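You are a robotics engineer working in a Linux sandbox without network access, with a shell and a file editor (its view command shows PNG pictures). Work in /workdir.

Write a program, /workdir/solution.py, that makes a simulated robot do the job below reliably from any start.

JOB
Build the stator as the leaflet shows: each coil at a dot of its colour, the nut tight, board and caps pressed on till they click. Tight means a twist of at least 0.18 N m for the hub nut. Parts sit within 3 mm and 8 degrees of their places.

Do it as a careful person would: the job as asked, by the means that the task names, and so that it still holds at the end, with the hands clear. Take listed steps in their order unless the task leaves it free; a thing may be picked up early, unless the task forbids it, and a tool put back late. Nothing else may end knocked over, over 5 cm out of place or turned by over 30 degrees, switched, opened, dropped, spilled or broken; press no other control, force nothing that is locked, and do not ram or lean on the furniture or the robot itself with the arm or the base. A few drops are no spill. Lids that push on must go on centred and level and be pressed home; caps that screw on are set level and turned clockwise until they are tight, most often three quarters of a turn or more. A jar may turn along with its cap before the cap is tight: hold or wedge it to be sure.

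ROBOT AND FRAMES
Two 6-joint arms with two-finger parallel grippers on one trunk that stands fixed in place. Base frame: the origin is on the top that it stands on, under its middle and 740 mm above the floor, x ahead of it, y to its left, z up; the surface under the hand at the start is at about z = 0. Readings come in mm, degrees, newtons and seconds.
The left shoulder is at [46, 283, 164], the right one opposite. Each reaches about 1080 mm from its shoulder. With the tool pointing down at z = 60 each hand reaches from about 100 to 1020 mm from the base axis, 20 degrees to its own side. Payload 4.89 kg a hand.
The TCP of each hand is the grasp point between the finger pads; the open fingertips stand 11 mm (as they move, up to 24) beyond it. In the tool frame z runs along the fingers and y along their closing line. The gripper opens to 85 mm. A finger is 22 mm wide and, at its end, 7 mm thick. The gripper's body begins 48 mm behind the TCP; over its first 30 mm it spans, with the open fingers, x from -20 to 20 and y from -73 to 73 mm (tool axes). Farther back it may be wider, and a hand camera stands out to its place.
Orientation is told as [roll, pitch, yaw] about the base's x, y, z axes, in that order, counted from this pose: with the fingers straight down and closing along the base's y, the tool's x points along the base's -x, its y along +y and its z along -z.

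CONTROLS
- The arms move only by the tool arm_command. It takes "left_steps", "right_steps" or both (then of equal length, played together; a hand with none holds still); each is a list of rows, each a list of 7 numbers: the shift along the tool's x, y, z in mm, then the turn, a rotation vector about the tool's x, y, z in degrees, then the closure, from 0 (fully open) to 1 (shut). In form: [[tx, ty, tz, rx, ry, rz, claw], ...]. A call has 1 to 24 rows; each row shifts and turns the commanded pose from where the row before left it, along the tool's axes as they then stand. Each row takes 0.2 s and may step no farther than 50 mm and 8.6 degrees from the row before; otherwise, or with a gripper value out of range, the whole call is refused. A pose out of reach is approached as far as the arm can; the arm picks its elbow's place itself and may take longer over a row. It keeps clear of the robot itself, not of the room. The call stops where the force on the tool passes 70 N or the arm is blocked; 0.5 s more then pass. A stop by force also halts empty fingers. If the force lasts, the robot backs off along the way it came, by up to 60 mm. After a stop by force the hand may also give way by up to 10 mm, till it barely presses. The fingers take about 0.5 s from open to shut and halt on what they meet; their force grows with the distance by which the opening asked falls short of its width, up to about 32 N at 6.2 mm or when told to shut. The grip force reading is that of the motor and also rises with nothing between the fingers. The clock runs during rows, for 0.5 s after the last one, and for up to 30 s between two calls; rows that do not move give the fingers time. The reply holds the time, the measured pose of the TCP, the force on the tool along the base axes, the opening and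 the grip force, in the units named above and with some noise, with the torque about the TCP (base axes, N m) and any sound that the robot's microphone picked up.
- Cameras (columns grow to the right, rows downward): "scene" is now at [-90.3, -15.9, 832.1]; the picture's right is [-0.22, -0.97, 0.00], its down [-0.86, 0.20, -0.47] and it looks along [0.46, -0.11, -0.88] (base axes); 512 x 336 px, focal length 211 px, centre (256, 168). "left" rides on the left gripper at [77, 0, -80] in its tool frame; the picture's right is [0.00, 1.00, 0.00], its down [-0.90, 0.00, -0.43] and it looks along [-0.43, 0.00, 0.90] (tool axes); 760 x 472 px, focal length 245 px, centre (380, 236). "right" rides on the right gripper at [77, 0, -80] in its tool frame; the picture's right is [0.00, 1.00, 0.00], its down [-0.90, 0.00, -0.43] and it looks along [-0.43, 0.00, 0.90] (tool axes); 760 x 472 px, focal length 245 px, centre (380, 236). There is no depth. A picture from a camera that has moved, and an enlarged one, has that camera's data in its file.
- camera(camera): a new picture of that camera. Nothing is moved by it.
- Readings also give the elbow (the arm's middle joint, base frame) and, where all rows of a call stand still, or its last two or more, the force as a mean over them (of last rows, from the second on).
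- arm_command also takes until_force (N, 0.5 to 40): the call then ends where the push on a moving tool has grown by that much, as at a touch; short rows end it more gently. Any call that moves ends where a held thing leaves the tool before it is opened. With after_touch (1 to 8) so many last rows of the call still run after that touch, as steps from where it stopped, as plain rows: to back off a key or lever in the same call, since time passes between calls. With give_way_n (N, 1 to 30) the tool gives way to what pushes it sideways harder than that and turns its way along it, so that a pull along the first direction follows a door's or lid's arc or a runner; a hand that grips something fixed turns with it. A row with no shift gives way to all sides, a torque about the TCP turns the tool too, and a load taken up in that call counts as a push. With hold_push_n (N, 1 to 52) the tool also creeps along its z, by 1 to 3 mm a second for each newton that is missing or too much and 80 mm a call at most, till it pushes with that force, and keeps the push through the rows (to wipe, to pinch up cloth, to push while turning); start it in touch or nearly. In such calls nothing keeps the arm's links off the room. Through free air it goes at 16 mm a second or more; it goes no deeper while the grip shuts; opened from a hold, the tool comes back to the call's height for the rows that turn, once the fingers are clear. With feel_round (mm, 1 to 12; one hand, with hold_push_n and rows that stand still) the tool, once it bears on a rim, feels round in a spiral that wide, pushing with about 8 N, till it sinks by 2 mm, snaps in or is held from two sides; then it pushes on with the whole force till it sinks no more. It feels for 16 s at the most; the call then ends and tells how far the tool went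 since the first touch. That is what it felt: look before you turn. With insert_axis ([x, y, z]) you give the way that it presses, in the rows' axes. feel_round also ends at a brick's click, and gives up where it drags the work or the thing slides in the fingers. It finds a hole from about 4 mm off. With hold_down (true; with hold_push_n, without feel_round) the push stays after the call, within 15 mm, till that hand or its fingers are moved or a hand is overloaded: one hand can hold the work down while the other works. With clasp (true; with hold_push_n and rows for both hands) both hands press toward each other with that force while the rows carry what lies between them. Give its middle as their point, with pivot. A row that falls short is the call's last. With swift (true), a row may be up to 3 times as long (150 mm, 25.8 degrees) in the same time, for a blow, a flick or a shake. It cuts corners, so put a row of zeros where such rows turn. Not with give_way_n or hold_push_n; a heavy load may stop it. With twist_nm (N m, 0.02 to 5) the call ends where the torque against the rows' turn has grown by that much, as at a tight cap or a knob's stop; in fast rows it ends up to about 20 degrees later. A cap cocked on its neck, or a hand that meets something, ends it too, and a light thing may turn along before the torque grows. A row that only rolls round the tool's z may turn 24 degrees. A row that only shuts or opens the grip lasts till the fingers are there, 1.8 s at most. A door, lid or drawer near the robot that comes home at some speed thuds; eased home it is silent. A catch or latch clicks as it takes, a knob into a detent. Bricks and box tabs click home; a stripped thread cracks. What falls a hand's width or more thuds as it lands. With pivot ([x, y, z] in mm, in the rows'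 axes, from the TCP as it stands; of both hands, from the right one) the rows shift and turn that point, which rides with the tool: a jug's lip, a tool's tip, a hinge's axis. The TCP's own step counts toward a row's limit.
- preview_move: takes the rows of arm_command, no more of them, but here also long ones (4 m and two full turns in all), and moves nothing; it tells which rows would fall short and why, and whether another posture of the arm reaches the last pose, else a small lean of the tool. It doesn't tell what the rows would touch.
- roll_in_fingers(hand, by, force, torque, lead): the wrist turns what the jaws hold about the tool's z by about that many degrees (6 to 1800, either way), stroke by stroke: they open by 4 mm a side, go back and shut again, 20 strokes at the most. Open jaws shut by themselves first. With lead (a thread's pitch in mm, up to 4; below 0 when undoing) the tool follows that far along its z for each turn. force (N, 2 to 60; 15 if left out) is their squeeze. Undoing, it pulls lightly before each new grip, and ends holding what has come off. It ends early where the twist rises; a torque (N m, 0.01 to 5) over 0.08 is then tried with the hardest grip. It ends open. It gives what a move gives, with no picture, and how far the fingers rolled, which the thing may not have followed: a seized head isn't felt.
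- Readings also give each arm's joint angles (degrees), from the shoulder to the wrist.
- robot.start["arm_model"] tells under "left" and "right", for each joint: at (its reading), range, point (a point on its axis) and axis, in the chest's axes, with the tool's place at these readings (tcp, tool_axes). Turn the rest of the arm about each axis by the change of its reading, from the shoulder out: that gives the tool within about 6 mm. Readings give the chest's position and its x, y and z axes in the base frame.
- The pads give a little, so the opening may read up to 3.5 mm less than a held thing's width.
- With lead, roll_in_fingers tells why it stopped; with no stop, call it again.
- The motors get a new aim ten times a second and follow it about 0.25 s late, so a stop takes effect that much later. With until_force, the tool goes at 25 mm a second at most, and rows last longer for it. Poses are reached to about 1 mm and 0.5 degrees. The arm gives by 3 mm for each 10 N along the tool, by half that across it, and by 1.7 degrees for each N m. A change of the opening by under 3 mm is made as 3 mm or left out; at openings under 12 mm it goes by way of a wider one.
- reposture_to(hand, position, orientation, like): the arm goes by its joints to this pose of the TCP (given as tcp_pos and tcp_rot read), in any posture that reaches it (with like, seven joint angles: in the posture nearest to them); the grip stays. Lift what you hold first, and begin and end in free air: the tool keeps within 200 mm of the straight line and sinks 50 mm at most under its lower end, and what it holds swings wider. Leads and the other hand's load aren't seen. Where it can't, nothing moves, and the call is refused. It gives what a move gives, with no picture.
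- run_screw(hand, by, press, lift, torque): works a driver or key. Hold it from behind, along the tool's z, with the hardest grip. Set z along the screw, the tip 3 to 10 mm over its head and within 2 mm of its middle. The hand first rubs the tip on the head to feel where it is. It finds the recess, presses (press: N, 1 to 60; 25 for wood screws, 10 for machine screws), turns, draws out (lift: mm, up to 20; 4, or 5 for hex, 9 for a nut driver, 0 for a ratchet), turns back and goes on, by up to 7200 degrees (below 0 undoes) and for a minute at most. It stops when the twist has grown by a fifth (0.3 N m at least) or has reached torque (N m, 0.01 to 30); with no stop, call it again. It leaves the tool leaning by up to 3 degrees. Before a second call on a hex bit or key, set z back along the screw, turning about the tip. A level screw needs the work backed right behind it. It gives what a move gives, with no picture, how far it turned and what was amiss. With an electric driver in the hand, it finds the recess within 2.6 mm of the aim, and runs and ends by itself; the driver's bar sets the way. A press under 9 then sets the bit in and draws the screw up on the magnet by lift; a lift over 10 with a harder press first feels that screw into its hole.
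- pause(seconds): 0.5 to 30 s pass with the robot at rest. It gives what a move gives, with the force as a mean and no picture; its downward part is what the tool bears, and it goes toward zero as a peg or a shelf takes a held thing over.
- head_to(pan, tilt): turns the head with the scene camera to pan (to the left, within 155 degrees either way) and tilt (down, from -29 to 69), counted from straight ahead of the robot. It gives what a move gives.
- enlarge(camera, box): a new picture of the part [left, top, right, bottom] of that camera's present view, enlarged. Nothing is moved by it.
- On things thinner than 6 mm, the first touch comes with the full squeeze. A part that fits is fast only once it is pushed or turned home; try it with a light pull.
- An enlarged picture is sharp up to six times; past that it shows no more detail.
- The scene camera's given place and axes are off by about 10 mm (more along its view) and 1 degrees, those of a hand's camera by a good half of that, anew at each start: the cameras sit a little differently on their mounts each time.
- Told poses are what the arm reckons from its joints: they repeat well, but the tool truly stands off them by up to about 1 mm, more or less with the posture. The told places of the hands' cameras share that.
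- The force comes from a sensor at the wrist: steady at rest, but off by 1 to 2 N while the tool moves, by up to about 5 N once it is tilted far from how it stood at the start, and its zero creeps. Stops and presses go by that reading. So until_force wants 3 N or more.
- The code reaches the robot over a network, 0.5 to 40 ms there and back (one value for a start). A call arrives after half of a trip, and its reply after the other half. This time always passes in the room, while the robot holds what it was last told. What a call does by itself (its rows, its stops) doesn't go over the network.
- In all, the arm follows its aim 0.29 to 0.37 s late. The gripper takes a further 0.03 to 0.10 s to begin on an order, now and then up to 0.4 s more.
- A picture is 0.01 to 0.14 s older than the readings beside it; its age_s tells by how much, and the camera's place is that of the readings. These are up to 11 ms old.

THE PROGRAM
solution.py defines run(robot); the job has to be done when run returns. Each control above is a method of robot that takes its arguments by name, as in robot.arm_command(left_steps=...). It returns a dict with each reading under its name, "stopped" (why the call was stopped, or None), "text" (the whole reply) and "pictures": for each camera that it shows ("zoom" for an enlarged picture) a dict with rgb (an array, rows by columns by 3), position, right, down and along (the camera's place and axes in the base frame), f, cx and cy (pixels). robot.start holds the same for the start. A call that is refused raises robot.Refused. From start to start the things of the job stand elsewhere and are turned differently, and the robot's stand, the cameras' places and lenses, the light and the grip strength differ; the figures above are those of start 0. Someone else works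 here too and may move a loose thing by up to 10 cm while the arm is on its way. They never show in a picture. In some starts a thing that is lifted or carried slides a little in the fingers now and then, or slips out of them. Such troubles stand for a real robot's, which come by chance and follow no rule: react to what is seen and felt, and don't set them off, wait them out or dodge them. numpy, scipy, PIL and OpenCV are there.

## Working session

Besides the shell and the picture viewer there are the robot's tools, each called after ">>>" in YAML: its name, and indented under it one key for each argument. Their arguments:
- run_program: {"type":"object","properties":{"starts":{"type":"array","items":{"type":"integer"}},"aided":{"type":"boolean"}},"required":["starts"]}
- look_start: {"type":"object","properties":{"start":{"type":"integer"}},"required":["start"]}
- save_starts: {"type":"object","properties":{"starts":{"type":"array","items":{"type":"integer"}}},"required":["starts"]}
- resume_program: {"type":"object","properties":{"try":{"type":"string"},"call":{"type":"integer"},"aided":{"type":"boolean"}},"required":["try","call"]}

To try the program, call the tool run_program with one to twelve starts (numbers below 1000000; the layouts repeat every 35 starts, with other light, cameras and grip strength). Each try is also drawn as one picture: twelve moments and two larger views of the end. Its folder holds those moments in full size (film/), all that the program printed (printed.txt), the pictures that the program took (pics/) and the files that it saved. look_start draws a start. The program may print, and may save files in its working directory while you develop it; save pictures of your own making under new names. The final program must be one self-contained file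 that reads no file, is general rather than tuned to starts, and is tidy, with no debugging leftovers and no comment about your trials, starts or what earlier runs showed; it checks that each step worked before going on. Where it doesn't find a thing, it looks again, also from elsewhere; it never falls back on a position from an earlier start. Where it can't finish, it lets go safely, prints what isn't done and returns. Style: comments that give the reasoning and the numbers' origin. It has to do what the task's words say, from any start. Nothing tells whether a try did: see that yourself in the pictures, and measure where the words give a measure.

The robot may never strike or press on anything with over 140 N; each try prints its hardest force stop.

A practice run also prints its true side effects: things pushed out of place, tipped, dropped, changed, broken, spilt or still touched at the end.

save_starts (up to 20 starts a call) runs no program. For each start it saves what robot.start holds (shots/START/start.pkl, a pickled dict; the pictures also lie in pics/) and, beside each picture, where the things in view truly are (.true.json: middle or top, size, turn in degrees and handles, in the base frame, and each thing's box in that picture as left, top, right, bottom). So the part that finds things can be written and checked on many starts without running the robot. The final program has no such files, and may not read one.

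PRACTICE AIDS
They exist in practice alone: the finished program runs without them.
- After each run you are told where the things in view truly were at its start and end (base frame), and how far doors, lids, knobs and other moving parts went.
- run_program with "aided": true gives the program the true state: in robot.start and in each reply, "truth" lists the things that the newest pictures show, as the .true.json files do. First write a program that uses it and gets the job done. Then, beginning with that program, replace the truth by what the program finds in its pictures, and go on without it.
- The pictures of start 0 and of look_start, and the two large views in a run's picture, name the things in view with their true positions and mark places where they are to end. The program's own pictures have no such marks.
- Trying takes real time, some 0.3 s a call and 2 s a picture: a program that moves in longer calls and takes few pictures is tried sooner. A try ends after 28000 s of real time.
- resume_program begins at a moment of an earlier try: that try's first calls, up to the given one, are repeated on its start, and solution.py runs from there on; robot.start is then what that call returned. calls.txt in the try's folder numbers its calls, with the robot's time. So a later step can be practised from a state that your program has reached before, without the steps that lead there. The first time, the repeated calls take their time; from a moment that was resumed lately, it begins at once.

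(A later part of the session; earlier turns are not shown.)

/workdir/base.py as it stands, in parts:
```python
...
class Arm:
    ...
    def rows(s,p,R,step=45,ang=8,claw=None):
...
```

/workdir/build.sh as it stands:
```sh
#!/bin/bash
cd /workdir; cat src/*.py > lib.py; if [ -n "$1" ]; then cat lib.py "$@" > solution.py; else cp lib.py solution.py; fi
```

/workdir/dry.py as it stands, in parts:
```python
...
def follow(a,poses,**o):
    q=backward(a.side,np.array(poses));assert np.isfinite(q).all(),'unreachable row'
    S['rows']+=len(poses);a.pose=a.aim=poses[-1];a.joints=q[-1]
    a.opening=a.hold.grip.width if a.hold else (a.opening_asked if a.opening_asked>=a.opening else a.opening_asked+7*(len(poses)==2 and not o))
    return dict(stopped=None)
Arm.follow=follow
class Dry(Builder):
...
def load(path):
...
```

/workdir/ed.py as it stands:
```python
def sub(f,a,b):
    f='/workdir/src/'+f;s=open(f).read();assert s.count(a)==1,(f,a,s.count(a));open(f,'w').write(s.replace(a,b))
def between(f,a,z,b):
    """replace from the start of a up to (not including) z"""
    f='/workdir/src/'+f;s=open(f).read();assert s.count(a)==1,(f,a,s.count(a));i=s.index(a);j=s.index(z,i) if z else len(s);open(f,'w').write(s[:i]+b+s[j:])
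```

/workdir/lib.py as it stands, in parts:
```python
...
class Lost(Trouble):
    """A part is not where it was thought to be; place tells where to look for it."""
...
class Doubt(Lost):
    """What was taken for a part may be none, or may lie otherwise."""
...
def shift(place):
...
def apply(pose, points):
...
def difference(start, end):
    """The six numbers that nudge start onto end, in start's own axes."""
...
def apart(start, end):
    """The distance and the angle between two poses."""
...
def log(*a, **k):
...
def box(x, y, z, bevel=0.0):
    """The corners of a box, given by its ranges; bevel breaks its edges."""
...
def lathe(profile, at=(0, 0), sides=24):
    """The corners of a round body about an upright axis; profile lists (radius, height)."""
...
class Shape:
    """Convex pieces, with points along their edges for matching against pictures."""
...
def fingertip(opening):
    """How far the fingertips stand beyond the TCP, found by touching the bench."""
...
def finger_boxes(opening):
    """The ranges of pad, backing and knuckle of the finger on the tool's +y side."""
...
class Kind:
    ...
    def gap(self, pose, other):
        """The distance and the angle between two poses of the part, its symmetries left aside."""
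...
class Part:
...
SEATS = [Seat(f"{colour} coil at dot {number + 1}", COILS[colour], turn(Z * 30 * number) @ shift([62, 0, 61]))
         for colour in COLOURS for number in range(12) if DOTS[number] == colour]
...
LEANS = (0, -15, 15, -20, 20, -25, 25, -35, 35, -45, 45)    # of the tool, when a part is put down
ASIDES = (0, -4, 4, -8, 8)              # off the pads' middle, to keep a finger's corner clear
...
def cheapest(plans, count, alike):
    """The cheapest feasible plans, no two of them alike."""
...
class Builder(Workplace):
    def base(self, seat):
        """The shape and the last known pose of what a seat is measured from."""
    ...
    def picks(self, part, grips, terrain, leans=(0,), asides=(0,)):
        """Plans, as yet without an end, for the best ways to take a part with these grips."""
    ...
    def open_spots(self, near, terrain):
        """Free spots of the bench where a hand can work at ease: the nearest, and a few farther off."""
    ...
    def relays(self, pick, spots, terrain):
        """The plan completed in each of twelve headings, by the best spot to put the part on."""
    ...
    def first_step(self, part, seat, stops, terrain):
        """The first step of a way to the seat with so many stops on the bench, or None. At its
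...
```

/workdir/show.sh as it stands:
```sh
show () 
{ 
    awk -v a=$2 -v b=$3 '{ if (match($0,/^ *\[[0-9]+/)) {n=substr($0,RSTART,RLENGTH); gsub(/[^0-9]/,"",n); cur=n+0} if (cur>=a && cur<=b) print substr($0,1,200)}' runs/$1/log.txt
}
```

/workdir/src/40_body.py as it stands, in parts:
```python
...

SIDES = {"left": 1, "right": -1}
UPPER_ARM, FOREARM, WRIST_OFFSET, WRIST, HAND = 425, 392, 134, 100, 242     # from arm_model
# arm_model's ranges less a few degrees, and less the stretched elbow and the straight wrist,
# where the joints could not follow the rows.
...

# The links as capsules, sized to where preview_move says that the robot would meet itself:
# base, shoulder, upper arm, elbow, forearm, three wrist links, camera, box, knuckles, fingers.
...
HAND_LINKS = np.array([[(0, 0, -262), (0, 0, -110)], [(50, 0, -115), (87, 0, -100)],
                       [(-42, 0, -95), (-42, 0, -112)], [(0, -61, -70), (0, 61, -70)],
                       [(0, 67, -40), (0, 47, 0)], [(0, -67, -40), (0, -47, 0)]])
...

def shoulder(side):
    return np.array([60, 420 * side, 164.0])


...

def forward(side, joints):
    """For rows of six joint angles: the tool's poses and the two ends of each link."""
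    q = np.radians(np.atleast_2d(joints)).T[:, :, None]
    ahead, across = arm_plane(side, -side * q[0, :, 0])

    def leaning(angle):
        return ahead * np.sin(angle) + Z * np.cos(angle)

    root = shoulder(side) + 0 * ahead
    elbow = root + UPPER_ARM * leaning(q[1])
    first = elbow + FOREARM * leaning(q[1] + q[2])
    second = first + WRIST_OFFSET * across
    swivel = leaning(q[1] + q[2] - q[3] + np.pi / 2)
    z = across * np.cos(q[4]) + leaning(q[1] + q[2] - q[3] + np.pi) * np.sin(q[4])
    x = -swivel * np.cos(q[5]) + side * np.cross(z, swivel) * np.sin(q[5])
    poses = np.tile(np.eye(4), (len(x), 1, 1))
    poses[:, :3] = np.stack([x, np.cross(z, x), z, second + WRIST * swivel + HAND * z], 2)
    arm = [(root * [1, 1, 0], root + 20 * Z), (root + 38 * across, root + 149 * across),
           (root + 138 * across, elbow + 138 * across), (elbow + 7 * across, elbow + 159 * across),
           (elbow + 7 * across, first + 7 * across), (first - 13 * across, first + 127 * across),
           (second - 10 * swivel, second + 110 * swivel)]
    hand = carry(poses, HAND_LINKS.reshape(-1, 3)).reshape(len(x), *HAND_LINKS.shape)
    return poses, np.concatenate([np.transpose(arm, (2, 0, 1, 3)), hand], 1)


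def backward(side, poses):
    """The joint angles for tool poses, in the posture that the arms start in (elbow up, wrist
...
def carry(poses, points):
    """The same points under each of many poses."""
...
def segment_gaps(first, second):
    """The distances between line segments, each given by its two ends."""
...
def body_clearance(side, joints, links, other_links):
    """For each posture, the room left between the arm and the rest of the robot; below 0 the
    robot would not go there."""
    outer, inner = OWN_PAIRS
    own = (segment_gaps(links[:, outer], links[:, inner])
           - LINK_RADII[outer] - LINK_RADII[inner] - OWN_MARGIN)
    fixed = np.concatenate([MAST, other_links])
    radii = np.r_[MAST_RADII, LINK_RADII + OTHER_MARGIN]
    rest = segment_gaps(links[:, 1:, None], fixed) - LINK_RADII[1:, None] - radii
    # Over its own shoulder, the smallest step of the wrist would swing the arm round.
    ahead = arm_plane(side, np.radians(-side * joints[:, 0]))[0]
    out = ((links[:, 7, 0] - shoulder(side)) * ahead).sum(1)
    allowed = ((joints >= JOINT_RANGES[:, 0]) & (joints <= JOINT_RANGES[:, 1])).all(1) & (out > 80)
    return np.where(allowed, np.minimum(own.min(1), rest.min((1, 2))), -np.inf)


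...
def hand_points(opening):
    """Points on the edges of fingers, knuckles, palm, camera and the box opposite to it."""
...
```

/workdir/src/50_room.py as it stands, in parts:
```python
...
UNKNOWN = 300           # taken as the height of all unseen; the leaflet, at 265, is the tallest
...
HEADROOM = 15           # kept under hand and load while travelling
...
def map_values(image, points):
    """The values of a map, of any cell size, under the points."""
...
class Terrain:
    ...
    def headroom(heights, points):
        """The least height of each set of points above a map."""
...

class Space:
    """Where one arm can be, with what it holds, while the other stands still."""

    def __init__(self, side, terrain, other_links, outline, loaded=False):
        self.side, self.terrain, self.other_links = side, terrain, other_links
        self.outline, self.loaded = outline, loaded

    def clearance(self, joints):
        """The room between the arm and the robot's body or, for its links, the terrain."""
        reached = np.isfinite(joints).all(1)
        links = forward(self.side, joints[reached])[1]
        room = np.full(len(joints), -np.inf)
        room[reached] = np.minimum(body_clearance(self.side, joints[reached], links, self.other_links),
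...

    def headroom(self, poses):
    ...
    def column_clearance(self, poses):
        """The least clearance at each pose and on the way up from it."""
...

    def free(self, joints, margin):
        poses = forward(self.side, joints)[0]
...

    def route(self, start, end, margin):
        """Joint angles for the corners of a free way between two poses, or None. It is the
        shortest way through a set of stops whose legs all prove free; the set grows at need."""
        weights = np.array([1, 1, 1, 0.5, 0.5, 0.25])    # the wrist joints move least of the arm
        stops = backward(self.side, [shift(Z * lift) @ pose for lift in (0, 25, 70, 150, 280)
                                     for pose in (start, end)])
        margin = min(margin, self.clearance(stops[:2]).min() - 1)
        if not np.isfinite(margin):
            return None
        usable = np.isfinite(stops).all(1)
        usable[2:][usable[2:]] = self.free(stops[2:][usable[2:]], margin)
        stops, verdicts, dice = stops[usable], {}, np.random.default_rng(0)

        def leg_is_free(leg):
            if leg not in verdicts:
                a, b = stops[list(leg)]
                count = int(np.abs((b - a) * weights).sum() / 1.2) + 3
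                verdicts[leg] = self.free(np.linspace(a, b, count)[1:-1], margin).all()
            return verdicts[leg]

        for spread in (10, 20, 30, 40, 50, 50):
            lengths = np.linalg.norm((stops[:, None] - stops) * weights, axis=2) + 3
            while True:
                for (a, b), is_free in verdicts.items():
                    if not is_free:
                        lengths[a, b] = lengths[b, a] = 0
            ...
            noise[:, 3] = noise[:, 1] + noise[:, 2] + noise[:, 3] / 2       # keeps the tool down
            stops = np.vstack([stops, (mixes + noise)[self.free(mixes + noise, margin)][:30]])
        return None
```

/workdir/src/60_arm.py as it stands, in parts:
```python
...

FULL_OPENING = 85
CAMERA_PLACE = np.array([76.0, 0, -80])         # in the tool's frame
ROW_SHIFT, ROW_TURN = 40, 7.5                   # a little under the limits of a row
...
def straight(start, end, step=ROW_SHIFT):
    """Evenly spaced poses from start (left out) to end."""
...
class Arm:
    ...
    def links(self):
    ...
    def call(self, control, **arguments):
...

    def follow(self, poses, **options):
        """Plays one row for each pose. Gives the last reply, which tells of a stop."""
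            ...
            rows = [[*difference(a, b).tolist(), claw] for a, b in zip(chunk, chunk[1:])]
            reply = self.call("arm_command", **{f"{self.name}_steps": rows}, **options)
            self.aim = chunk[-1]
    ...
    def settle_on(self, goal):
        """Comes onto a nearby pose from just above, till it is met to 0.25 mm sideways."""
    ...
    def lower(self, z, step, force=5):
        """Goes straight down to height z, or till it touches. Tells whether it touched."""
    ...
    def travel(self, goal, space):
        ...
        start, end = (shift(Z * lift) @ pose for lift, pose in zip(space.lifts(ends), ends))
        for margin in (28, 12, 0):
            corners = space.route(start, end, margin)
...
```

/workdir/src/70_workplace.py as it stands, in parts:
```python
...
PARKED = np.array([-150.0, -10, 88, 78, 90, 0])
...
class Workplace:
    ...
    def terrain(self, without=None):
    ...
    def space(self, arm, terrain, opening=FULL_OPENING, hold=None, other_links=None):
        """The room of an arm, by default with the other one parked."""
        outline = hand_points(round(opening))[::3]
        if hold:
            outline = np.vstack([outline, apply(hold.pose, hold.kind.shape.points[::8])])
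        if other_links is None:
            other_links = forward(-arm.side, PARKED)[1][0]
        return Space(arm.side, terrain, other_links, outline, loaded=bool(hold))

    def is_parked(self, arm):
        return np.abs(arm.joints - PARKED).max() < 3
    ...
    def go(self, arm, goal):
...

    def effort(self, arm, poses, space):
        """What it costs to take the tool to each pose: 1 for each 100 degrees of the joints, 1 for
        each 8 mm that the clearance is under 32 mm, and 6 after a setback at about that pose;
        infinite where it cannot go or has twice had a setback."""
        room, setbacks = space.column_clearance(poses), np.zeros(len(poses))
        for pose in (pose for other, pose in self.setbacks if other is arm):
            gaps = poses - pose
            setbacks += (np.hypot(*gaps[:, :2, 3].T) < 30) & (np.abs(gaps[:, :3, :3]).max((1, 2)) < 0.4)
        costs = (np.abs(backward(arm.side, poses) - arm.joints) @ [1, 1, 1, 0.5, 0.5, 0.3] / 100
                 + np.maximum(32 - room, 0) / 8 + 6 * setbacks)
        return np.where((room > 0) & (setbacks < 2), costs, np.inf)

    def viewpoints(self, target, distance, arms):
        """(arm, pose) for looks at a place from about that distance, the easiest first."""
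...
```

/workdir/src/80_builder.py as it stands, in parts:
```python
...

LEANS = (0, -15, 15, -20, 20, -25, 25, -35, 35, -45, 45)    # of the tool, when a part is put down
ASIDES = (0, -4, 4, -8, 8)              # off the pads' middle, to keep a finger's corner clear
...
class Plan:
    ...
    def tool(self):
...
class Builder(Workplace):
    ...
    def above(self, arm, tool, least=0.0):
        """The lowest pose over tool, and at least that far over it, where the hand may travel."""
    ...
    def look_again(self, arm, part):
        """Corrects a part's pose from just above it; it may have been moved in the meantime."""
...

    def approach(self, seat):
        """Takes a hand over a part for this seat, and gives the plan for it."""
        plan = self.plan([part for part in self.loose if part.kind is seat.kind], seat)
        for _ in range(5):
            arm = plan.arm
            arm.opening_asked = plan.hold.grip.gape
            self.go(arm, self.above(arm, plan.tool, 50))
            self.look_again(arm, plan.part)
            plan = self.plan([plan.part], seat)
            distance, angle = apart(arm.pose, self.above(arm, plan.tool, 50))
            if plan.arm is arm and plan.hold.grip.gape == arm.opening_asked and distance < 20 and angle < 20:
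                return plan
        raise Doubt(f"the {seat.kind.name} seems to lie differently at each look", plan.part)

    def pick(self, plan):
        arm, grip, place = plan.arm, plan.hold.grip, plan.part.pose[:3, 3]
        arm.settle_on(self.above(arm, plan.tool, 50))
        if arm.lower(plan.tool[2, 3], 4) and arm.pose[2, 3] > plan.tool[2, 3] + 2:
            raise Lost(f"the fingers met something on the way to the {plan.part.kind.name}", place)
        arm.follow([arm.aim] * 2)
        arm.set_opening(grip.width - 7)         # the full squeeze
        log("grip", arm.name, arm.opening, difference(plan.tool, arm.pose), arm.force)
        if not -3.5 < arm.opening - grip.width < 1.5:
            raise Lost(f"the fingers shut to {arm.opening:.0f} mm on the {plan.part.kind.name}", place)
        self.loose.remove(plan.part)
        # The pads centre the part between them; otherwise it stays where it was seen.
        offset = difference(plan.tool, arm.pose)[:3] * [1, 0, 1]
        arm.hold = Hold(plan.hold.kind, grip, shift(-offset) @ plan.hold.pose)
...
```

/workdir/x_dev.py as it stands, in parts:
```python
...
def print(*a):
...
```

```bash
cd /workdir && grep -A3 -B2 '!!' runs/027_start53/log.txt | sed 's/np.float64//g;s/array//g;s/stopped=//;s/; the commanded pose is now the measured one//' | grep -v trouble | cut -c1-170; grep -A3 -B2 '!! the green cap' runs/027_start52/log.txt | cut -c1-170
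```

```text
[195 481s 552r] grip left 21.80 [-0.15 -0.33 -0.48  0.35 -0.28 -0.  ] [1.3 0.  0.2]
   [196] arm_command stopped in row 7 (left hand): the held thing left the tool heard=None
!! the green coil has left the fingers
[199 489s 568r] search [('green coil', ([292., 201.,  28.]), (0.61)), ('green coil', ([327., 261.,  28.]), (0.6)), ('blue coil', ([191., 180.,  28.]), (0.53)), ('blue coi
[201 502s 578r] look green coil 0.73 [291.77 201.14  27.79] [ 0.08 -0.06 -0.08 -0.04  0.07  0.49]
--
   [218] arm_command stopped in row 3 (left hand): it sank and bears again, or is held from two sides heard=None
[218 572s 690r] felt 2.41 [ 1.3 -1.9  0. ]
!! the green coil at dot 9 stops 2 mm above its seat
[221 578s 699r] hold 0.93 [ 0.78 -0.24  2.97] [ 0.61  2.16 -0.36]
[222 578s 700r] base 1.00 [349.36 -39.96  -0.06] [ 0.42 -0.39 -0.06  0.1   0.02  0.38]
--
[256 654s 775r] grip left 21.80 [-0.35  0.23 -0.38 -0.22  0.09  0.12] [ 1.  -0.3  0. ]
   [257] arm_command stopped in row 8 (left hand): the held thing left the tool heard=None
!! the blue coil has left the fingers
[260 662s 789r] search [('blue coil', ([191., 180.,  28.]), (0.53)), ('blue coil', ([227., 239.,  28.]), (0.54))]
[262 673s 798r] look blue coil 0.75 [191.93 179.72  27.84] [-0.59  0.24 -0.03 -0.09 -0.02 -0.19]
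--
[346 856s 995r] grip left 28.10 [ 0.11  0.27 -0.87 -0.03 -0.02  0.31] [ 0.8 -0.2 -0.3]
   [347] arm_command stopped in row 6 (left hand): the held thing left the tool heard=None
!! the terminal plate has left the fingers
[350 864s 1008r] search [('terminal plate', ([467., 220.,   0.]), (0.84)), ('hall board', ([474., 328.,   0.]), (0.61))]
[352 874s 1015r] look terminal plate 0.84 [467.53 220.26   0.22] [ 0.01  0.11  0.19 -0.17  0.06 -0.25]
--
[445 1244s 1510r] grip right 12.90 [-0.76  0.29  0.15 -0.12  0.12  0.08] [ 1.3 -0.3 -4.7]
   [446] arm_command stopped in row 24 (right hand): the held thing left the tool heard=None
!! the blue cap has left the fingers
[449 1256s 1520r] search [('green cap', ([ 445., -193.,    6.]), (0.85)), ('blue cap', ([ 502., -180.,   11.]), (0.86))]
[451 1261s 1523r] look blue cap 0.96 [ 502.33 -180.61   10.59] [ 0.3  -0.35  0.06 -0.07  0.02 -2.29]
--
[499 1365s 1630r] hold 0.52 [-0.    0.06  0.17] [ 0.   -0.01 -0.  ]
   [503] arm_command stopped in row 13 (right hand): the held thing left the tool heard=None
!! the green cap has left the fingers
[506 1380s 1643r] search [('yellow cap', ([ 463., -341.,    7.]), (0.86)), ('green cap', ([ 493., -243.,    6.]), (0.83))]
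[508 1386s 1648r] look green cap 0.96 [ 492.66 -243.82    6.52] [ -0.02  -0.48  -0.16 179.42  -0.01  -0.  ]
--
[578 1573s 1829r] look yellow cap 0.98 [ 468.77 -281.43    6.61] [-0.11 -1.42  0.43  0.09  0.05  0.  ]
[583 1584s 1836r] grip right 6.70 [ 0.56 -0.05 -0.73  0.15 -0.15  0.15] [ 0.5 -0.5 -1.8]
!! the fingers shut to 7 mm on the yellow cap
[586 1592s 1841r] search [('yellow cap', ([ 463., -279.,    7.]), (0.87))]
[589 1601s 1847r] look yellow cap 0.96 [ 463.54 -279.16    6.55] [-0.04  0.09  0.38  0.05  0.01 -0.  ]
--
[624 1679s 1956r] press 35 -1.96 [-1.5 -1.5  8.4] snap
[627 1684s 1964r] confirm 0.99 [-0.06 -0.43  0.2  -0.12 -0.11 -0.5 ]
!! The stator is built.
[631 1700s 1974r] end
[469 1230s 1533r] grip right 12.80 [-0.61 -0.39  0.84 -0.06  0.08 -0.06] [0.6 0.7 2.6]
   [470] arm_command stopped=stopped in row 23 (right hand): the held thing left the tool; the commanded pose is now the measured one heard=thud
!! the green cap has left the fingers
[470 1235s 1537r] trouble
[473 1242s 1541r] search [('yellow cap', array([ 502., -171.,    6.]), np.float64(0.89)), ('green cap', array([ 458., -277.,    6.]), np.float64(0.8))]
[475 1247s 1545r] look green cap 0.85 [ 457.86 -277.25    6.52] [  -0.03    0.06   -0.65 -180.      0.      0.02]
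```

```bash
cd /workdir && for f in runs/0{1[7-9],2[0-7]}_*/{log,printed}.txt; do [ -f $f ] && grep -B2 'left the tool' $f | grep -v '^--' | cut -c1-110 | sed "s|^|${f:5:11} |"; done | grep -v 027_start5 | tail -40; grep -h ' hold ' runs/02[47]*/log.txt | sed 's/[][]/ /g' | awk '{d=sqrt($6^2+$7^2+$8^2); if (d>2.5) print}' | cut -c1-120 | head -30
```

```text
019_start0/ [344 848s 348r] look spacer 0.87 [179.88 -99.38   5.99] [ 0.39 -0.56 -0.1   0.02  0.08 -1.01]
019_start0/ [350 861s 357r] grip right 22.80 [-0.26  0.22 -0.79 -0.19  0.02  0.33] [ 0.  -1.1 -0.1]
019_start0/    [351] arm_command stopped=stopped in row 11 (right hand): the held thing left the tool; the commanded pose 
 430 1142s 1410r  hold 0.96   0.14 -0.01  3.96   -0.   14.17  0.06 
 221 578s 699r  hold 0.93   0.78 -0.24  2.97    0.61  2.16 -0.36 
```

```bash
cd /workdir && cp -r src /tmp/src_1000 && cat > e1.py <<'E'
from ed import *
between('40_body.py','# The links as capsules','def shoulder(side)','''# The robot as capsules, sized to where preview_move says that it would meet itself; they agree
# with it to about 8 mm. An arm's are base, shoulder, upper arm, elbow, forearm, three wrist links,
# camera, the box opposite to it, and pad and knuckle of each finger.
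LINK_RADII = np.array([70, 63, 59, 61, 43, 54, 45, 41, 18, 29, 13, 21, 13, 21])
OWN_PAIRS = np.array([(outer, inner) for outer in range(5, 14) for inner in range(3)]
                     + [(outer, 4) for outer in range(8, 14)]).T
OWN_MARGIN, OTHER_MARGIN = 24, 11       # what the robot keeps free within an arm and between the two
MAST = np.array([[(-4, 0, 105), (-186, 0, 800)], [(0, 0, 0), (0, 0, 29)]])     # pole and base
MAST_RADII = np.array([23, 55])
FEET, FOOT_RADIUS = np.array([[(60, y, 52), (60, y, 54)] for y in (420, -420)]), 98


def hand_links(opening):
    """The ends of the hand's capsules in the tool's frame."""
    tip, face = fingertip(opening), opening / 2
    finger = np.array([[(0, face + 5, tip - 16), (0, face + 9, tip - 42)],
                       [(0, face + 14, tip - 58), (0, 45 + 0.1 * opening, -71)]])
    return np.vstack([[[(0, 0, -262), (0, 0, -110)], [(50, 0, -115), (80, 0, -104)],
                       [(-29, 0, -99), (-29, 0, -110)]], finger, finger * [1, -1, 1]])


''')
sub('40_body.py','def forward(side, joints):','def forward(side, joints, opening=FULL_OPENING):')
sub('40_body.py','''SIDES = {"left": 1, "right": -1}
''','''SIDES = {"left": 1, "right": -1}
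FULL_OPENING = 85
''')
sub('60_arm.py','FULL_OPENING = 85\n','')
sub('40_body.py','''    arm = [(root * [1, 1, 0], root + 20 * Z), (root + 38 * across, root + 149 * across),''','''    arm = [(root * [1, 1, 0] + 8 * across, root + 8 * across + 7 * Z),
           (root + 38 * across, root + 149 * across),''')
sub('40_body.py','''    hand = carry(poses, HAND_LINKS.reshape(-1, 3)).reshape(len(x), *HAND_LINKS.shape)''','''    hand = carry(poses, hand_links(opening).reshape(-1, 3)).reshape(len(x), 7, 2, 3)''')
sub('40_body.py','''    # Over its own shoulder''','''    feet = segment_gaps(links[:, 4:, None], FEET) - LINK_RADII[4:, None] - FOOT_RADIUS
    # Over its own shoulder''')
sub('40_body.py','np.minimum(own.min(1), rest.min((1, 2)))','np.min([own.min(1), rest.min((1, 2)), feet.min((1, 2))], axis=0)')

between('50_room.py','class Space:','    def clearance','''class Space:
    """Where one arm can be, with what it holds, while the other stands still."""

    def __init__(self, side, terrain, other_links, opening, hold=None):
        self.side, self.terrain, self.other_links = side, terrain, other_links
        self.opening, self.hold = opening, hold
        self.outline = hand_points(round(opening))[::3]
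        if hold:
            self.outline = np.vstack([self.outline, apply(hold.pose, hold.kind.shape.points[::8])])

''')
sub('50_room.py','links = forward(self.side, joints[reached])[1]','links = forward(self.side, joints[reached], self.opening)[1]')
between('50_room.py','    def free(self','        def leg_is_free','''    def route(self, start, end, margin):
        """Joint angles for the corners of a free way between two poses, or None. It is the
        shortest way through a set of stops whose legs all prove free; the set grows at need."""
        weights = np.array([1, 1, 1, 0.5, 0.5, 0.25])    # the wrist joints move least of the arm
        stops = backward(self.side, [shift(Z * lift) @ pose for lift in (0, 25, 70, 150, 280)
                                     for pose in (start, end)])
        at_ends, places = self.clearance(stops[:2]), np.array([start[:3, 3], end[:3, 3]])
        if not np.isfinite(at_ends).all():
            return None

        def free(joints):
            poses = forward(self.side, joints)[0]
            # Close to a tight end the way may be as tight as that end.
            away = np.linalg.norm(poses[:, None, :3, 3] - places, axis=2)
            needed = np.minimum(margin, (at_ends - 2 + np.maximum(away - 30, 0) / 8).min(1))
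            allowed = (self.clearance(joints) >= needed) & (self.headroom(poses) >= HEADROOM)
            if self.hold:               # a part that slips out should land where it can be fetched
                allowed &= map_values(self.terrain.wide, poses[:, :3, 3]) < UNKNOWN
            return allowed

        usable = np.isfinite(stops).all(1)
        usable[2:][usable[2:]] = free(stops[2:][usable[2:]])
        stops, verdicts, dice = stops[usable], {}, np.random.default_rng(0)

''')
sub('50_room.py','self.free(np.linspace(a, b, count)[1:-1], margin)','free(np.linspace(a, b, count)[1:-1])')
sub('50_room.py','self.free(mixes + noise, margin)','free(mixes + noise)')
sub('60_arm.py','for margin in (28, 12, 0):','for margin in (25, 10, 0):')
between('70_workplace.py','        outline = hand_points','    def is_parked','''        if other_links is None:
            other_links = forward(-arm.side, PARKED)[1][0]
        return Space(arm.side, terrain, other_links, opening, hold)

''')
between('70_workplace.py','    def effort(','    def viewpoints','''    def effort(self, arm, poses, space):
        """What it costs to take the tool to each pose: 1 for each 100 degrees of the joints and 1
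        for each 8 mm that the clearance is under 25 mm; infinite where there is none. Each setback
        at about that pose costs 3, and counts as 4 mm less clearance."""
        setbacks = np.zeros(len(poses))
        for pose in (pose for other, pose in self.setbacks if other is arm):
            gaps = poses - pose
            setbacks += (np.hypot(*gaps[:, :2, 3].T) < 30) & (np.abs(gaps[:, :3, :3]).max((1, 2)) < 0.4)
        room = space.column_clearance(poses) - 4 * setbacks
        travel = np.abs(backward(arm.side, poses) - arm.joints) @ [1, 1, 1, 0.5, 0.5, 0.3]
        return np.where(room > 0, travel / 100 + np.maximum(25 - room, 0) / 8 + 3 * setbacks, np.inf)

''')
sub('80_builder.py','LEANS = (0, -15, 15, -20, 20, -25, 25, -35, 35, -45, 45)    # of the tool, when a part is put down',
 'LEANS = (0, -7, 7, -15, 15, -22, 22, -30, 30, -38, 38, -45, 45)     # of the tool, for a part to be put down')
# preview
between('60_arm.py','    def follow(self','            reply = self.call("arm_command"','''    def rows(self, poses):
        """The argument that takes this hand from its aim through the poses."""
        claw = float(np.clip(1 - self.opening_asked / FULL_OPENING, 0, 1))
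        steps = zip([self.aim] + poses, poses)
        return {f"{self.name}_steps": [[*difference(a, b).tolist(), claw] for a, b in steps]}

    def would_reach(self, poses):
        """Whether the robot itself finds that the hand can go through these nearby poses."""
        return "fall short" not in self.robot.preview_move(**self.rows(poses))["text"]

    def follow(self, poses, **options):
        """Plays one row for each pose. Gives the last reply, which tells of a stop."""
        for first in range(0, len(poses), 24):
            chunk = poses[first:first + 24]
''')
sub('60_arm.py','''self.call("arm_command", **{f"{self.name}_steps": rows}, **options)''','''self.call("arm_command", **self.rows(chunk), **options)''')
between('80_builder.py','    def approach(self','        arm.follow([arm.aim] * 2)','''    def approach(self, seat):
        """Takes a hand over a part for this seat, and gives the plan for it."""
        def is_over(plan):
            distance, angle = apart(arm.pose, self.above(arm, plan.tool, 50))
            return plan.arm is arm and plan.hold.grip.gape == arm.opening_asked and max(distance, angle) < 20

        plan = self.plan([part for part in self.loose if part.kind is seat.kind], seat)
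        for _ in range(8):
            arm = plan.arm
            arm.opening_asked = plan.hold.grip.gape
            self.go(arm, self.above(arm, plan.tool, 50))
            self.look_again(arm, plan.part)
            while is_over(plan := self.plan([plan.part], seat)):
                over = self.above(arm, plan.tool, 50)
                if arm.would_reach([over] + straight(over, plan.tool, 15)):
                    return plan
                log("refused", arm.name, plan.tool[:3, 3], plan.tool[:3, 2], self.space(arm, self.terrain(), arm.opening).column_clearance(plan.tool[None]))
                self.setbacks.append((arm, plan.tool))
        raise Doubt(f"the {seat.kind.name} seems to lie differently at each look", plan.part)

    def pick(self, plan):
        arm, grip, place = plan.arm, plan.hold.grip, plan.part.pose[:3, 3]
        arm.settle_on(self.above(arm, plan.tool, 50))
        arm.lower(plan.tool[2, 3], 4)
        if arm.pose[2, 3] > plan.tool[2, 3] + 3:
            raise Lost(f"the fingers were stopped on the way to the {plan.part.kind.name}", place)
''')
E
python e1.py && ./build.sh && sed -i 's/^Arm.follow=follow/Arm.follow=follow;Arm.would_reach=lambda a,p:True/' dry.py && OMP_NUM_THREADS=1 python dry.py '024_*' '025_*' '027_*'
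```

```text
start1 13s {'rows': 2106, 'relay board': 1, 'relay cap': 4} FAIL [] {}
start2 11s {'rows': 1813, 'relay cap': 3} FAIL ['yellow coil at dot 8', 'blue coil at dot 12'] {'the yellow coil was not found': 1, 'the blue coil was not found': 1}
start3 10s {'rows': 1890, 'relay cap': 4} FAIL [] {}
start4 8s {'rows': 1796, 'relay cap': 3} FAIL [] {}
start40 9s {'rows': 1815, 'relay cap': 4} FAIL [] {}
start41 12s {'rows': 1872, 'relay cap': 5} FAIL [] {}
start42 8s {'rows': 1639, 'relay cap': 3} FAIL [] {}
start43 10s {'rows': 1927, 'relay cap': 4} FAIL [] {}
start44 12s {'rows': 1813, 'relay cap': 5} FAIL [] {}
start45 12s {'rows': 1872, 'relay cap': 4} FAIL [] {}
start46 12s {'rows': 2260, 'relay coil': 2, 'relay cap': 4} FAIL [] {}
start47 8s {'rows': 1833, 'relay cap': 3} FAIL [] {}
start48 6s {'rows': 1562, 'relay cap': 1} FAIL [] {}
start49 12s {'rows': 1732, 'relay board': 1, 'relay cap': 4} FAIL [] {}
start50 13s {'rows': 1954, 'relay coil': 1, 'relay cap': 5} FAIL ['blue coil at dot 12'] {'the blue coil was not found': 1}
start51 8s {'rows': 1755, 'relay coil': 1, 'relay cap': 2} FAIL [] {}
start1 13s {'rows': 2144, 'relay board': 1, 'relay cap': 4} FAIL [] {}
start52 8s {'rows': 1809, 'relay cap': 3} FAIL [] {}
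start53 12s {'rows': 1849, 'relay cap': 5} FAIL [] {}
start54 10s {'rows': 1778, 'relay coil': 1, 'relay cap': 2} FAIL ['blue cap', 'yellow cap'] {'no hand can take the blue cap to its seat': 1, 'the blue cap was not found': 1, 'the yellow cap was not found': 1}
start55 6s {'rows': 1425, 'relay cap': 2} FAIL ['green cap'] {'no hand can take the green cap to its seat': 1, 'the green cap was not found': 1}
start67 12s {'rows': 1865, 'relay cap': 5} FAIL ['nut'] {'the nut was not found': 1}
```

```bash
cd /workdir && for r in 54 55 67; do grep ' parts ' runs/027_start$r/log.txt | sed 's/np.float64//g;s/array//g;s/([^(]*coil[^)]*), ([0-9.]*)),//g' | cut -c1-700; done; grep -E 'cap|search' runs/027_start55/log.txt | cut -c1-140 | head -20; python - <<'E'
from dry import *
b=load('runs/027_start54/states/0.pkl');print([(p.kind.name,p.pose[:3,3].round(),p.pose[:3,2].round(1)) for p in b.loose if 'coil' not in p.kind.name],b.leaflet[:2,3],b.trays)
E
```

```text
[68 166s 254r] parts [   ('hall board', ([402., 109.]), (0.59)),    ('spacer', ([ 212., -229.]), (0.75)),    ('terminal plate', ([499., -99.]), (0.78)),   ('nut', ([ 518., -321.]), (0.65)), ('yellow cap', ([ 476., -426.]), (0.89)), ('green cap', ([ 458., -214.]), (0.77)), ('blue cap', ([ 472., -355.]), (0.94)), ('blue coil', ([ 308., -483.]), (0.44))]
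[67 157s 246r] parts [('terminal plate', ([487., 252.]), (0.85)),  ('spacer', ([515.,  61.]), (0.65)),      ('hall board', ([422., 361.]), (0.56)),      ('green cap', ([411., -50.]), (0.9)), ('nut', ([ 520., -164.]), (0.53)), ('yellow cap', ([ 443., -205.]), (0.88)), ('blue cap', ([ 407., -214.]), (0.92)), ('yellow coil', ([ 223., -261.]), (0.6))]
[67 158s 244r] parts [   ('hall board', ([ -58., -320.]), (0.37)), ('terminal plate', ([  28., -155.]), (0.75)),     ('yellow cap', ([150., 217.]), (0.9)), ('green cap', ([ 71., 179.]), (0.9)), ('blue cap', ([ 94., 235.]), (0.92)), ('spacer', ([375., 235.]), (0.19)),     ('blue coil', ([254., 285.]), (0.28))]
[67 157s 246r] parts [('terminal plate', array([487., 252.]), np.float64(0.85)), ('yellow coil', array([320., 232.]), np.float64(0.63)), ('s
[382 1040s 1351r] === seat 16 blue cap
[384 1046s 1355r] look blue cap 0.94 [ 407.71 -213.89    6.59] [-0.09  0.61  0.15  0.83  0.05  0.  ]
[401 1088s 1389r] look blue cap 0.94 [ 430.49 -300.09   10.58] [  0.1   -0.2    0.03   0.03   0.01 -90.37]
[419 1124s 1440r] === seat 17 green cap
[421 1130s 1445r] look green cap 0.96 [410.95 -49.63   6.5 ] [-0.    0.2  -0.22 -0.6   0.    0.  ]
[439 1171s 1479r] look green cap 0.97 [471.16 -99.68   6.51] [-0.01 -0.01 -1.01  0.34  0.01  0.  ]
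[457 1215s 1515r] look green cap 0.95 [470.3  -99.55  10.53] [  0.56   0.31  -0.02   0.02   0.04 -60.17]
[476 1252s 1564r] === seat 18 yellow cap
[479 1264s 1571r] look yellow cap 0.95 [ 443.06 -204.98    6.54] [-0.02  0.2  -0.4   0.67  0.01 -0.  ]
[497 1310s 1602r] look yellow cap 0.95 [ 470.62 -259.7    10.6 ] [  0.59  -0.04   0.05  -0.06   0.04 -59.  ]
[('terminal plate', array([499., -99.,   0.]), array([-0., -0.,  1.])), ('blue cap', array([ 472., -355.,    6.]), array([1., 0., 0.])), ('yellow cap', array([ 476., -426.,    6.]), array([-1. ,  0.1,  0. ])), ('green cap', array([ 458., -214.,    6.]), array([ 0.9, -0.4, -0. ])), ('spacer', array([ 212., -229.,    6.]), array([-0., -0.,  1.])), ('nut', array([ 518., -321.,    6.]), array([-0.,  0.,  1.])), ('hall board', array([402., 109.,   0.]), array([-0.,  0.,  1.]))] [ 570.39 -142.82] [array([[ -0.5 ,  -0.87,   0.  , 218.35],
       [  0.87,  -0.5 ,   0.  , 100.15],
       [  0.  ,   0.  ,   1.  ,   0.  ],
       [  0.  ,   0.  ,   0.  ,   1.  ]]), array([[   0.03,   -1.  ,    0.  ,  270.35],
       [   1.  ,    0.03,    0.  , -411.85],
       [   0.  ,    0.  ,    1.  ,    0.  ],
       [   0.  ,    0.  ,    0.  ,    1.  ]])]
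```

```bash
cd /workdir && cat > t16.py <<'E'
from dry import *
run,name=sys.argv[1:3]
b=load(f'runs/{run}/states/0.pkl')
for s in SEATS[:16]: b.seated[s]=Part(s.kind,b.base(s)[1]@s.place)
b.loose=[q for q in b.loose if 'cap' in q.kind.name]
part=[p for p in b.loose if p.kind.name==name][0];seat=[s for s in SEATS if s.kind is part.kind][0];T=b.terrain(without=part);kind=part.kind
print(part.pose[:3,3],part.pose[:3,2],b.leaflet[:2,3])
for stops in (1,2):
    grips=[g for g in kind.grips if g.rights==(stops==1)];picks=b.picks(part,grips,T,LEANS,ASIDES);spots=b.open_spots(part.pose[:3,3],T)
    print(stops,'picks',[(p.arm.name[0],round(p.cost,1),kind.grips.index(p.hold.grip),p.tool[:3,2].round(1)) for p in picks[:6]],'spots',spots[:,:2].round().tolist())
    plans=cheapest([plan for pick in picks for plan in b.relays(pick,spots,T)],8,lambda a,b: np.less(kind.gap(a.end,b.end),(100,40)).all())
    for p in plans: print('  ',round(p.cost,1),p.end[:3,3].round(),p.end[:3,2].round(1),bool(b.first_step(Part(kind,p.end),seat,stops-1,T)))
E
python t16.py 027_start54 'blue cap'; python t16.py 027_start55 'green cap'
```

```text
[ 471.6  -355.21    6.49] [1.   0.02 0.  ] [ 570.39 -142.82]
1 picks [] spots [[550.0, -460.0], [510.0, -500.0], [430.0, -500.0], [590.0, -460.0], [550.0, -500.0], [470.0, -540.0], [590.0, -500.0], [510.0, -540.0], [430.0, -540.0], [630.0, -460.0], [550.0, -540.0], [630.0, -500.0], [590.0, -540.0], [630.0, -540.0], [430.0, -620.0], [590.0, -620.0], [430.0, -660.0], [710.0, -580.0], [310.0, -660.0], [710.0, -620.0]]
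2 picks [('r', np.float64(1.8), 61, array([-0.1, -0. , -1. ])), ('r', np.float64(1.8), 61, array([ 0.,  0., -1.])), ('r', np.float64(1.9), 61, array([ 0.1,  0. , -1. ])), ('r', np.float64(1.9), 61, array([-0.3, -0. , -1. ])), ('r', np.float64(2.0), 79, array([ 0.,  0., -1.])), ('r', np.float64(2.1), 78, array([ 0.,  0., -1.]))] spots [[550.0, -460.0], [510.0, -500.0], [430.0, -500.0], [590.0, -460.0], [550.0, -500.0], [470.0, -540.0], [590.0, -500.0], [510.0, -540.0], [430.0, -540.0], [630.0, -460.0], [550.0, -540.0], [630.0, -500.0], [590.0, -540.0], [630.0, -540.0], [430.0, -620.0], [590.0, -620.0], [430.0, -660.0], [710.0, -580.0], [310.0, -660.0], [710.0, -620.0]]
   4.2 [ 550. -460.    7.] [1. 0. 0.] False
   4.4 [ 550. -460.    7.] [ 0.5 -0.9  0. ] True
   4.5 [ 550. -460.    7.] [0.5 0.9 0. ] False
   4.6 [ 430. -500.    7.] [-0. -1.  0.] True
   4.6 [ 550. -460.    7.] [-0.5 -0.9  0. ] True
   4.7 [ 550. -460.    7.] [-0.5  0.9  0. ] True
   4.8 [ 430. -500.    7.] [-0.9 -0.5  0. ] False
   4.8 [ 550. -460.    7.] [-1.  0.  0.] True
[410.66 -49.62   6.49] [-0.78 -0.63  0.  ] [584.79  43.75]
1 picks [] spots [[470.0, -100.0], [510.0, -260.0], [430.0, -300.0], [550.0, -260.0], [470.0, -300.0], [150.0, 20.0], [510.0, -300.0], [590.0, -260.0], [150.0, 60.0], [550.0, -300.0], [430.0, -340.0], [390.0, -340.0], [470.0, -340.0], [430.0, -380.0], [350.0, -380.0], [270.0, -380.0], [470.0, -420.0], [310.0, -420.0], [270.0, -420.0], [390.0, -460.0]]
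2 picks [] spots [[470.0, -100.0], [510.0, -260.0], [430.0, -300.0], [550.0, -260.0], [470.0, -300.0], [150.0, 20.0], [510.0, -300.0], [590.0, -260.0], [150.0, 60.0], [550.0, -300.0], [430.0, -340.0], [390.0, -340.0], [470.0, -340.0], [430.0, -380.0], [350.0, -380.0], [270.0, -380.0], [470.0, -420.0], [310.0, -420.0], [270.0, -420.0], [390.0, -460.0]]
```

```bash
cd /workdir && cat > e1.py <<'E'
from ed import *
between('40_body.py','    """Points on the edges of fingers','    return np.vstack([fingers, body])','''    """Points on the edges of fingers, linkage, wrist, camera and the box opposite to it."""
    blocks = [box(*ranges) * [1, side, 1] for ranges in finger_boxes(opening) for side in (1, -1)]
    fingers = Shape([("hand", block) for block in blocks]).points[::3]
    # The linkage reaches out to 73 mm when the hand is open; its lower end goes with the fingers.
    outline = [(opening / 2 + 31, fingertip(opening) - 48), (68 + opening / 17, -70), (68, -90)]
    linkage = np.array([(x, side * y, z) for x in (-20, 20) for side in (1, -1) for y, z in outline])
    body = Shape([("hand", linkage), ("hand", lathe([(38, -130), (38, -76)], sides=8)),
                  ("hand", box((58, 104), (-24, 24), (-122, -74))),
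                  ("hand", box((-58, -30), (-22, 22), (-124, -80)))]).points[::6]
''')
E
python e1.py && ./build.sh && OMP_NUM_THREADS=1 python dry.py '027_start5[45]'; python t16.py 027_start55 'green cap' | cut -c1-400
```

```text
start54 11s {'rows': 1763, 'relay coil': 1, 'relay cap': 2} FAIL ['blue cap', 'yellow cap'] {'no hand can take the blue cap to its seat': 1, 'the blue cap was not found': 1, 'the yellow cap was not found': 1}
start55 9s {'rows': 1646, 'relay cap': 3} FAIL [] {}
[410.66 -49.62   6.49] [-0.78 -0.63  0.  ] [584.79  43.75]
1 picks [('l', np.float64(10.3), 24, array([ 0.6,  0.4, -0.7]))] spots [[470.0, -100.0], [510.0, -260.0], [430.0, -300.0], [550.0, -260.0], [470.0, -300.0], [150.0, 20.0], [510.0, -300.0], [590.0, -260.0], [150.0, 60.0], [550.0, -300.0], [430.0, -340.0], [390.0, -340.0], [470.0, -340.0], [430.0, -380.0], [350.0, -380.0], [270.0, -380.0], [470.0, -420.0], [310.0, -420.0], [270.0, -420.0], [390.0, -
   14.6 [ 470. -100.   11.] [0. 0. 1.] True
   15.4 [ 510. -300.   11.] [0. 0. 1.] True
   15.9 [ 390. -340.   11.] [0. 0. 1.] True
   16.3 [ 470. -420.   11.] [0. 0. 1.] True
2 picks [('l', np.float64(10.3), 61, array([ 0.6,  0.4, -0.7]))] spots [[470.0, -100.0], [510.0, -260.0], [430.0, -300.0], [550.0, -260.0], [470.0, -300.0], [150.0, 20.0], [510.0, -300.0], [590.0, -260.0], [150.0, 60.0], [550.0, -300.0], [430.0, -340.0], [390.0, -340.0], [470.0, -340.0], [430.0, -380.0], [350.0, -380.0], [270.0, -380.0], [470.0, -420.0], [310.0, -420.0], [270.0, -420.0], [390.0, -
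   13.9 [ 470. -100.    7.] [0.5 0.9 0. ] True
   14.2 [ 470. -100.    7.] [-0. -1.  0.] True
   14.4 [ 470. -100.    7.] [-0.9 -0.5  0. ] True
   15.7 [ 510. -260.    7.] [-1.  0.  0.] True
   15.7 [ 510. -300.    7.] [0. 1. 0.] True
   15.8 [ 390. -340.    7.] [0.9 0.5 0. ] True
   15.9 [150.  20.   7.] [ 0.9 -0.5  0. ] True
```

```bash
cd /workdir && ls runs/027_start55/film/ | tr '\n' ' '; ls runs/027_start5[25]/pics | wc -l; grep -n 'green cap' runs/027_start55/log.txt | tail -3 | cut -c1-80; sed -n '421,440p' runs/027_start55/calls.txt | tr '\n' ';'; . show.sh; show 027_start55 419 440
```

```text
00_0s.png 01_48s.png 02_88s.png 03_122s.png 04_219s.png 05_306s.png 06_427s.png 07_592s.png 08_813s.png 09_999s.png 10_1174s.png 11_1366s.png 495
141:[421 1130s 1445r] look green cap 0.96 [410.95 -49.63   6.5 ] [-0.    0.2  -0
145:[439 1171s 1479r] look green cap 0.97 [471.16 -99.68   6.51] [-0.01 -0.01 -1
149:[457 1215s 1515r] look green cap 0.95 [470.3  -99.55  10.53] [  0.56   0.31 
421 1130.2 s enlarge;422 1132.6 s arm_command;423 1134.3 s arm_command;424 1136.0 s arm_command;425 1140.3 s arm_command;426 1141.4 s arm_command;427 1143.3 s arm_command;428 1146.6 s arm_command;429 1146.7 s enlarge;430 1148.7 s arm_command;431 1150.4 s arm_command;432 1152.0 s arm_command;433 1156.1 s arm_command;434 1158.9 s arm_command;435 1160.2 s arm_command;436 1163.7 s arm_command;437 1169.4 s arm_command;438 1171.3 s arm_command;439 1171.3 s enlarge;440 1173.5 s arm_command;[419 1124s 1440r] confirm 0.96 [0.3  0.02 0.44 0.23 0.28 0.35]
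[419 1124s 1440r] === seat 17 green cap
[421 1130s 1445r] look green cap 0.96 [410.95 -49.63   6.5 ] [-0.    0.2  -0.22 -0.6   0.    0.  ]
[427 1143s 1454r] grip right 20.90 [ 0.27  0.08  0.1   0.3   0.   -0.01] [-0.1 -0.3 -0.3]
[429 1147s 1458r] hold 0.88 [ 0.04 -0.02  0.76] [-0.01 -0.22  0.03]
[434 1159s 1471r] down -0.74 [-0.2  0.3  0.2]
[439 1171s 1479r] look green cap 0.97 [471.16 -99.68   6.51] [-0.01 -0.01 -1.01  0.34  0.01  0.  ]
```

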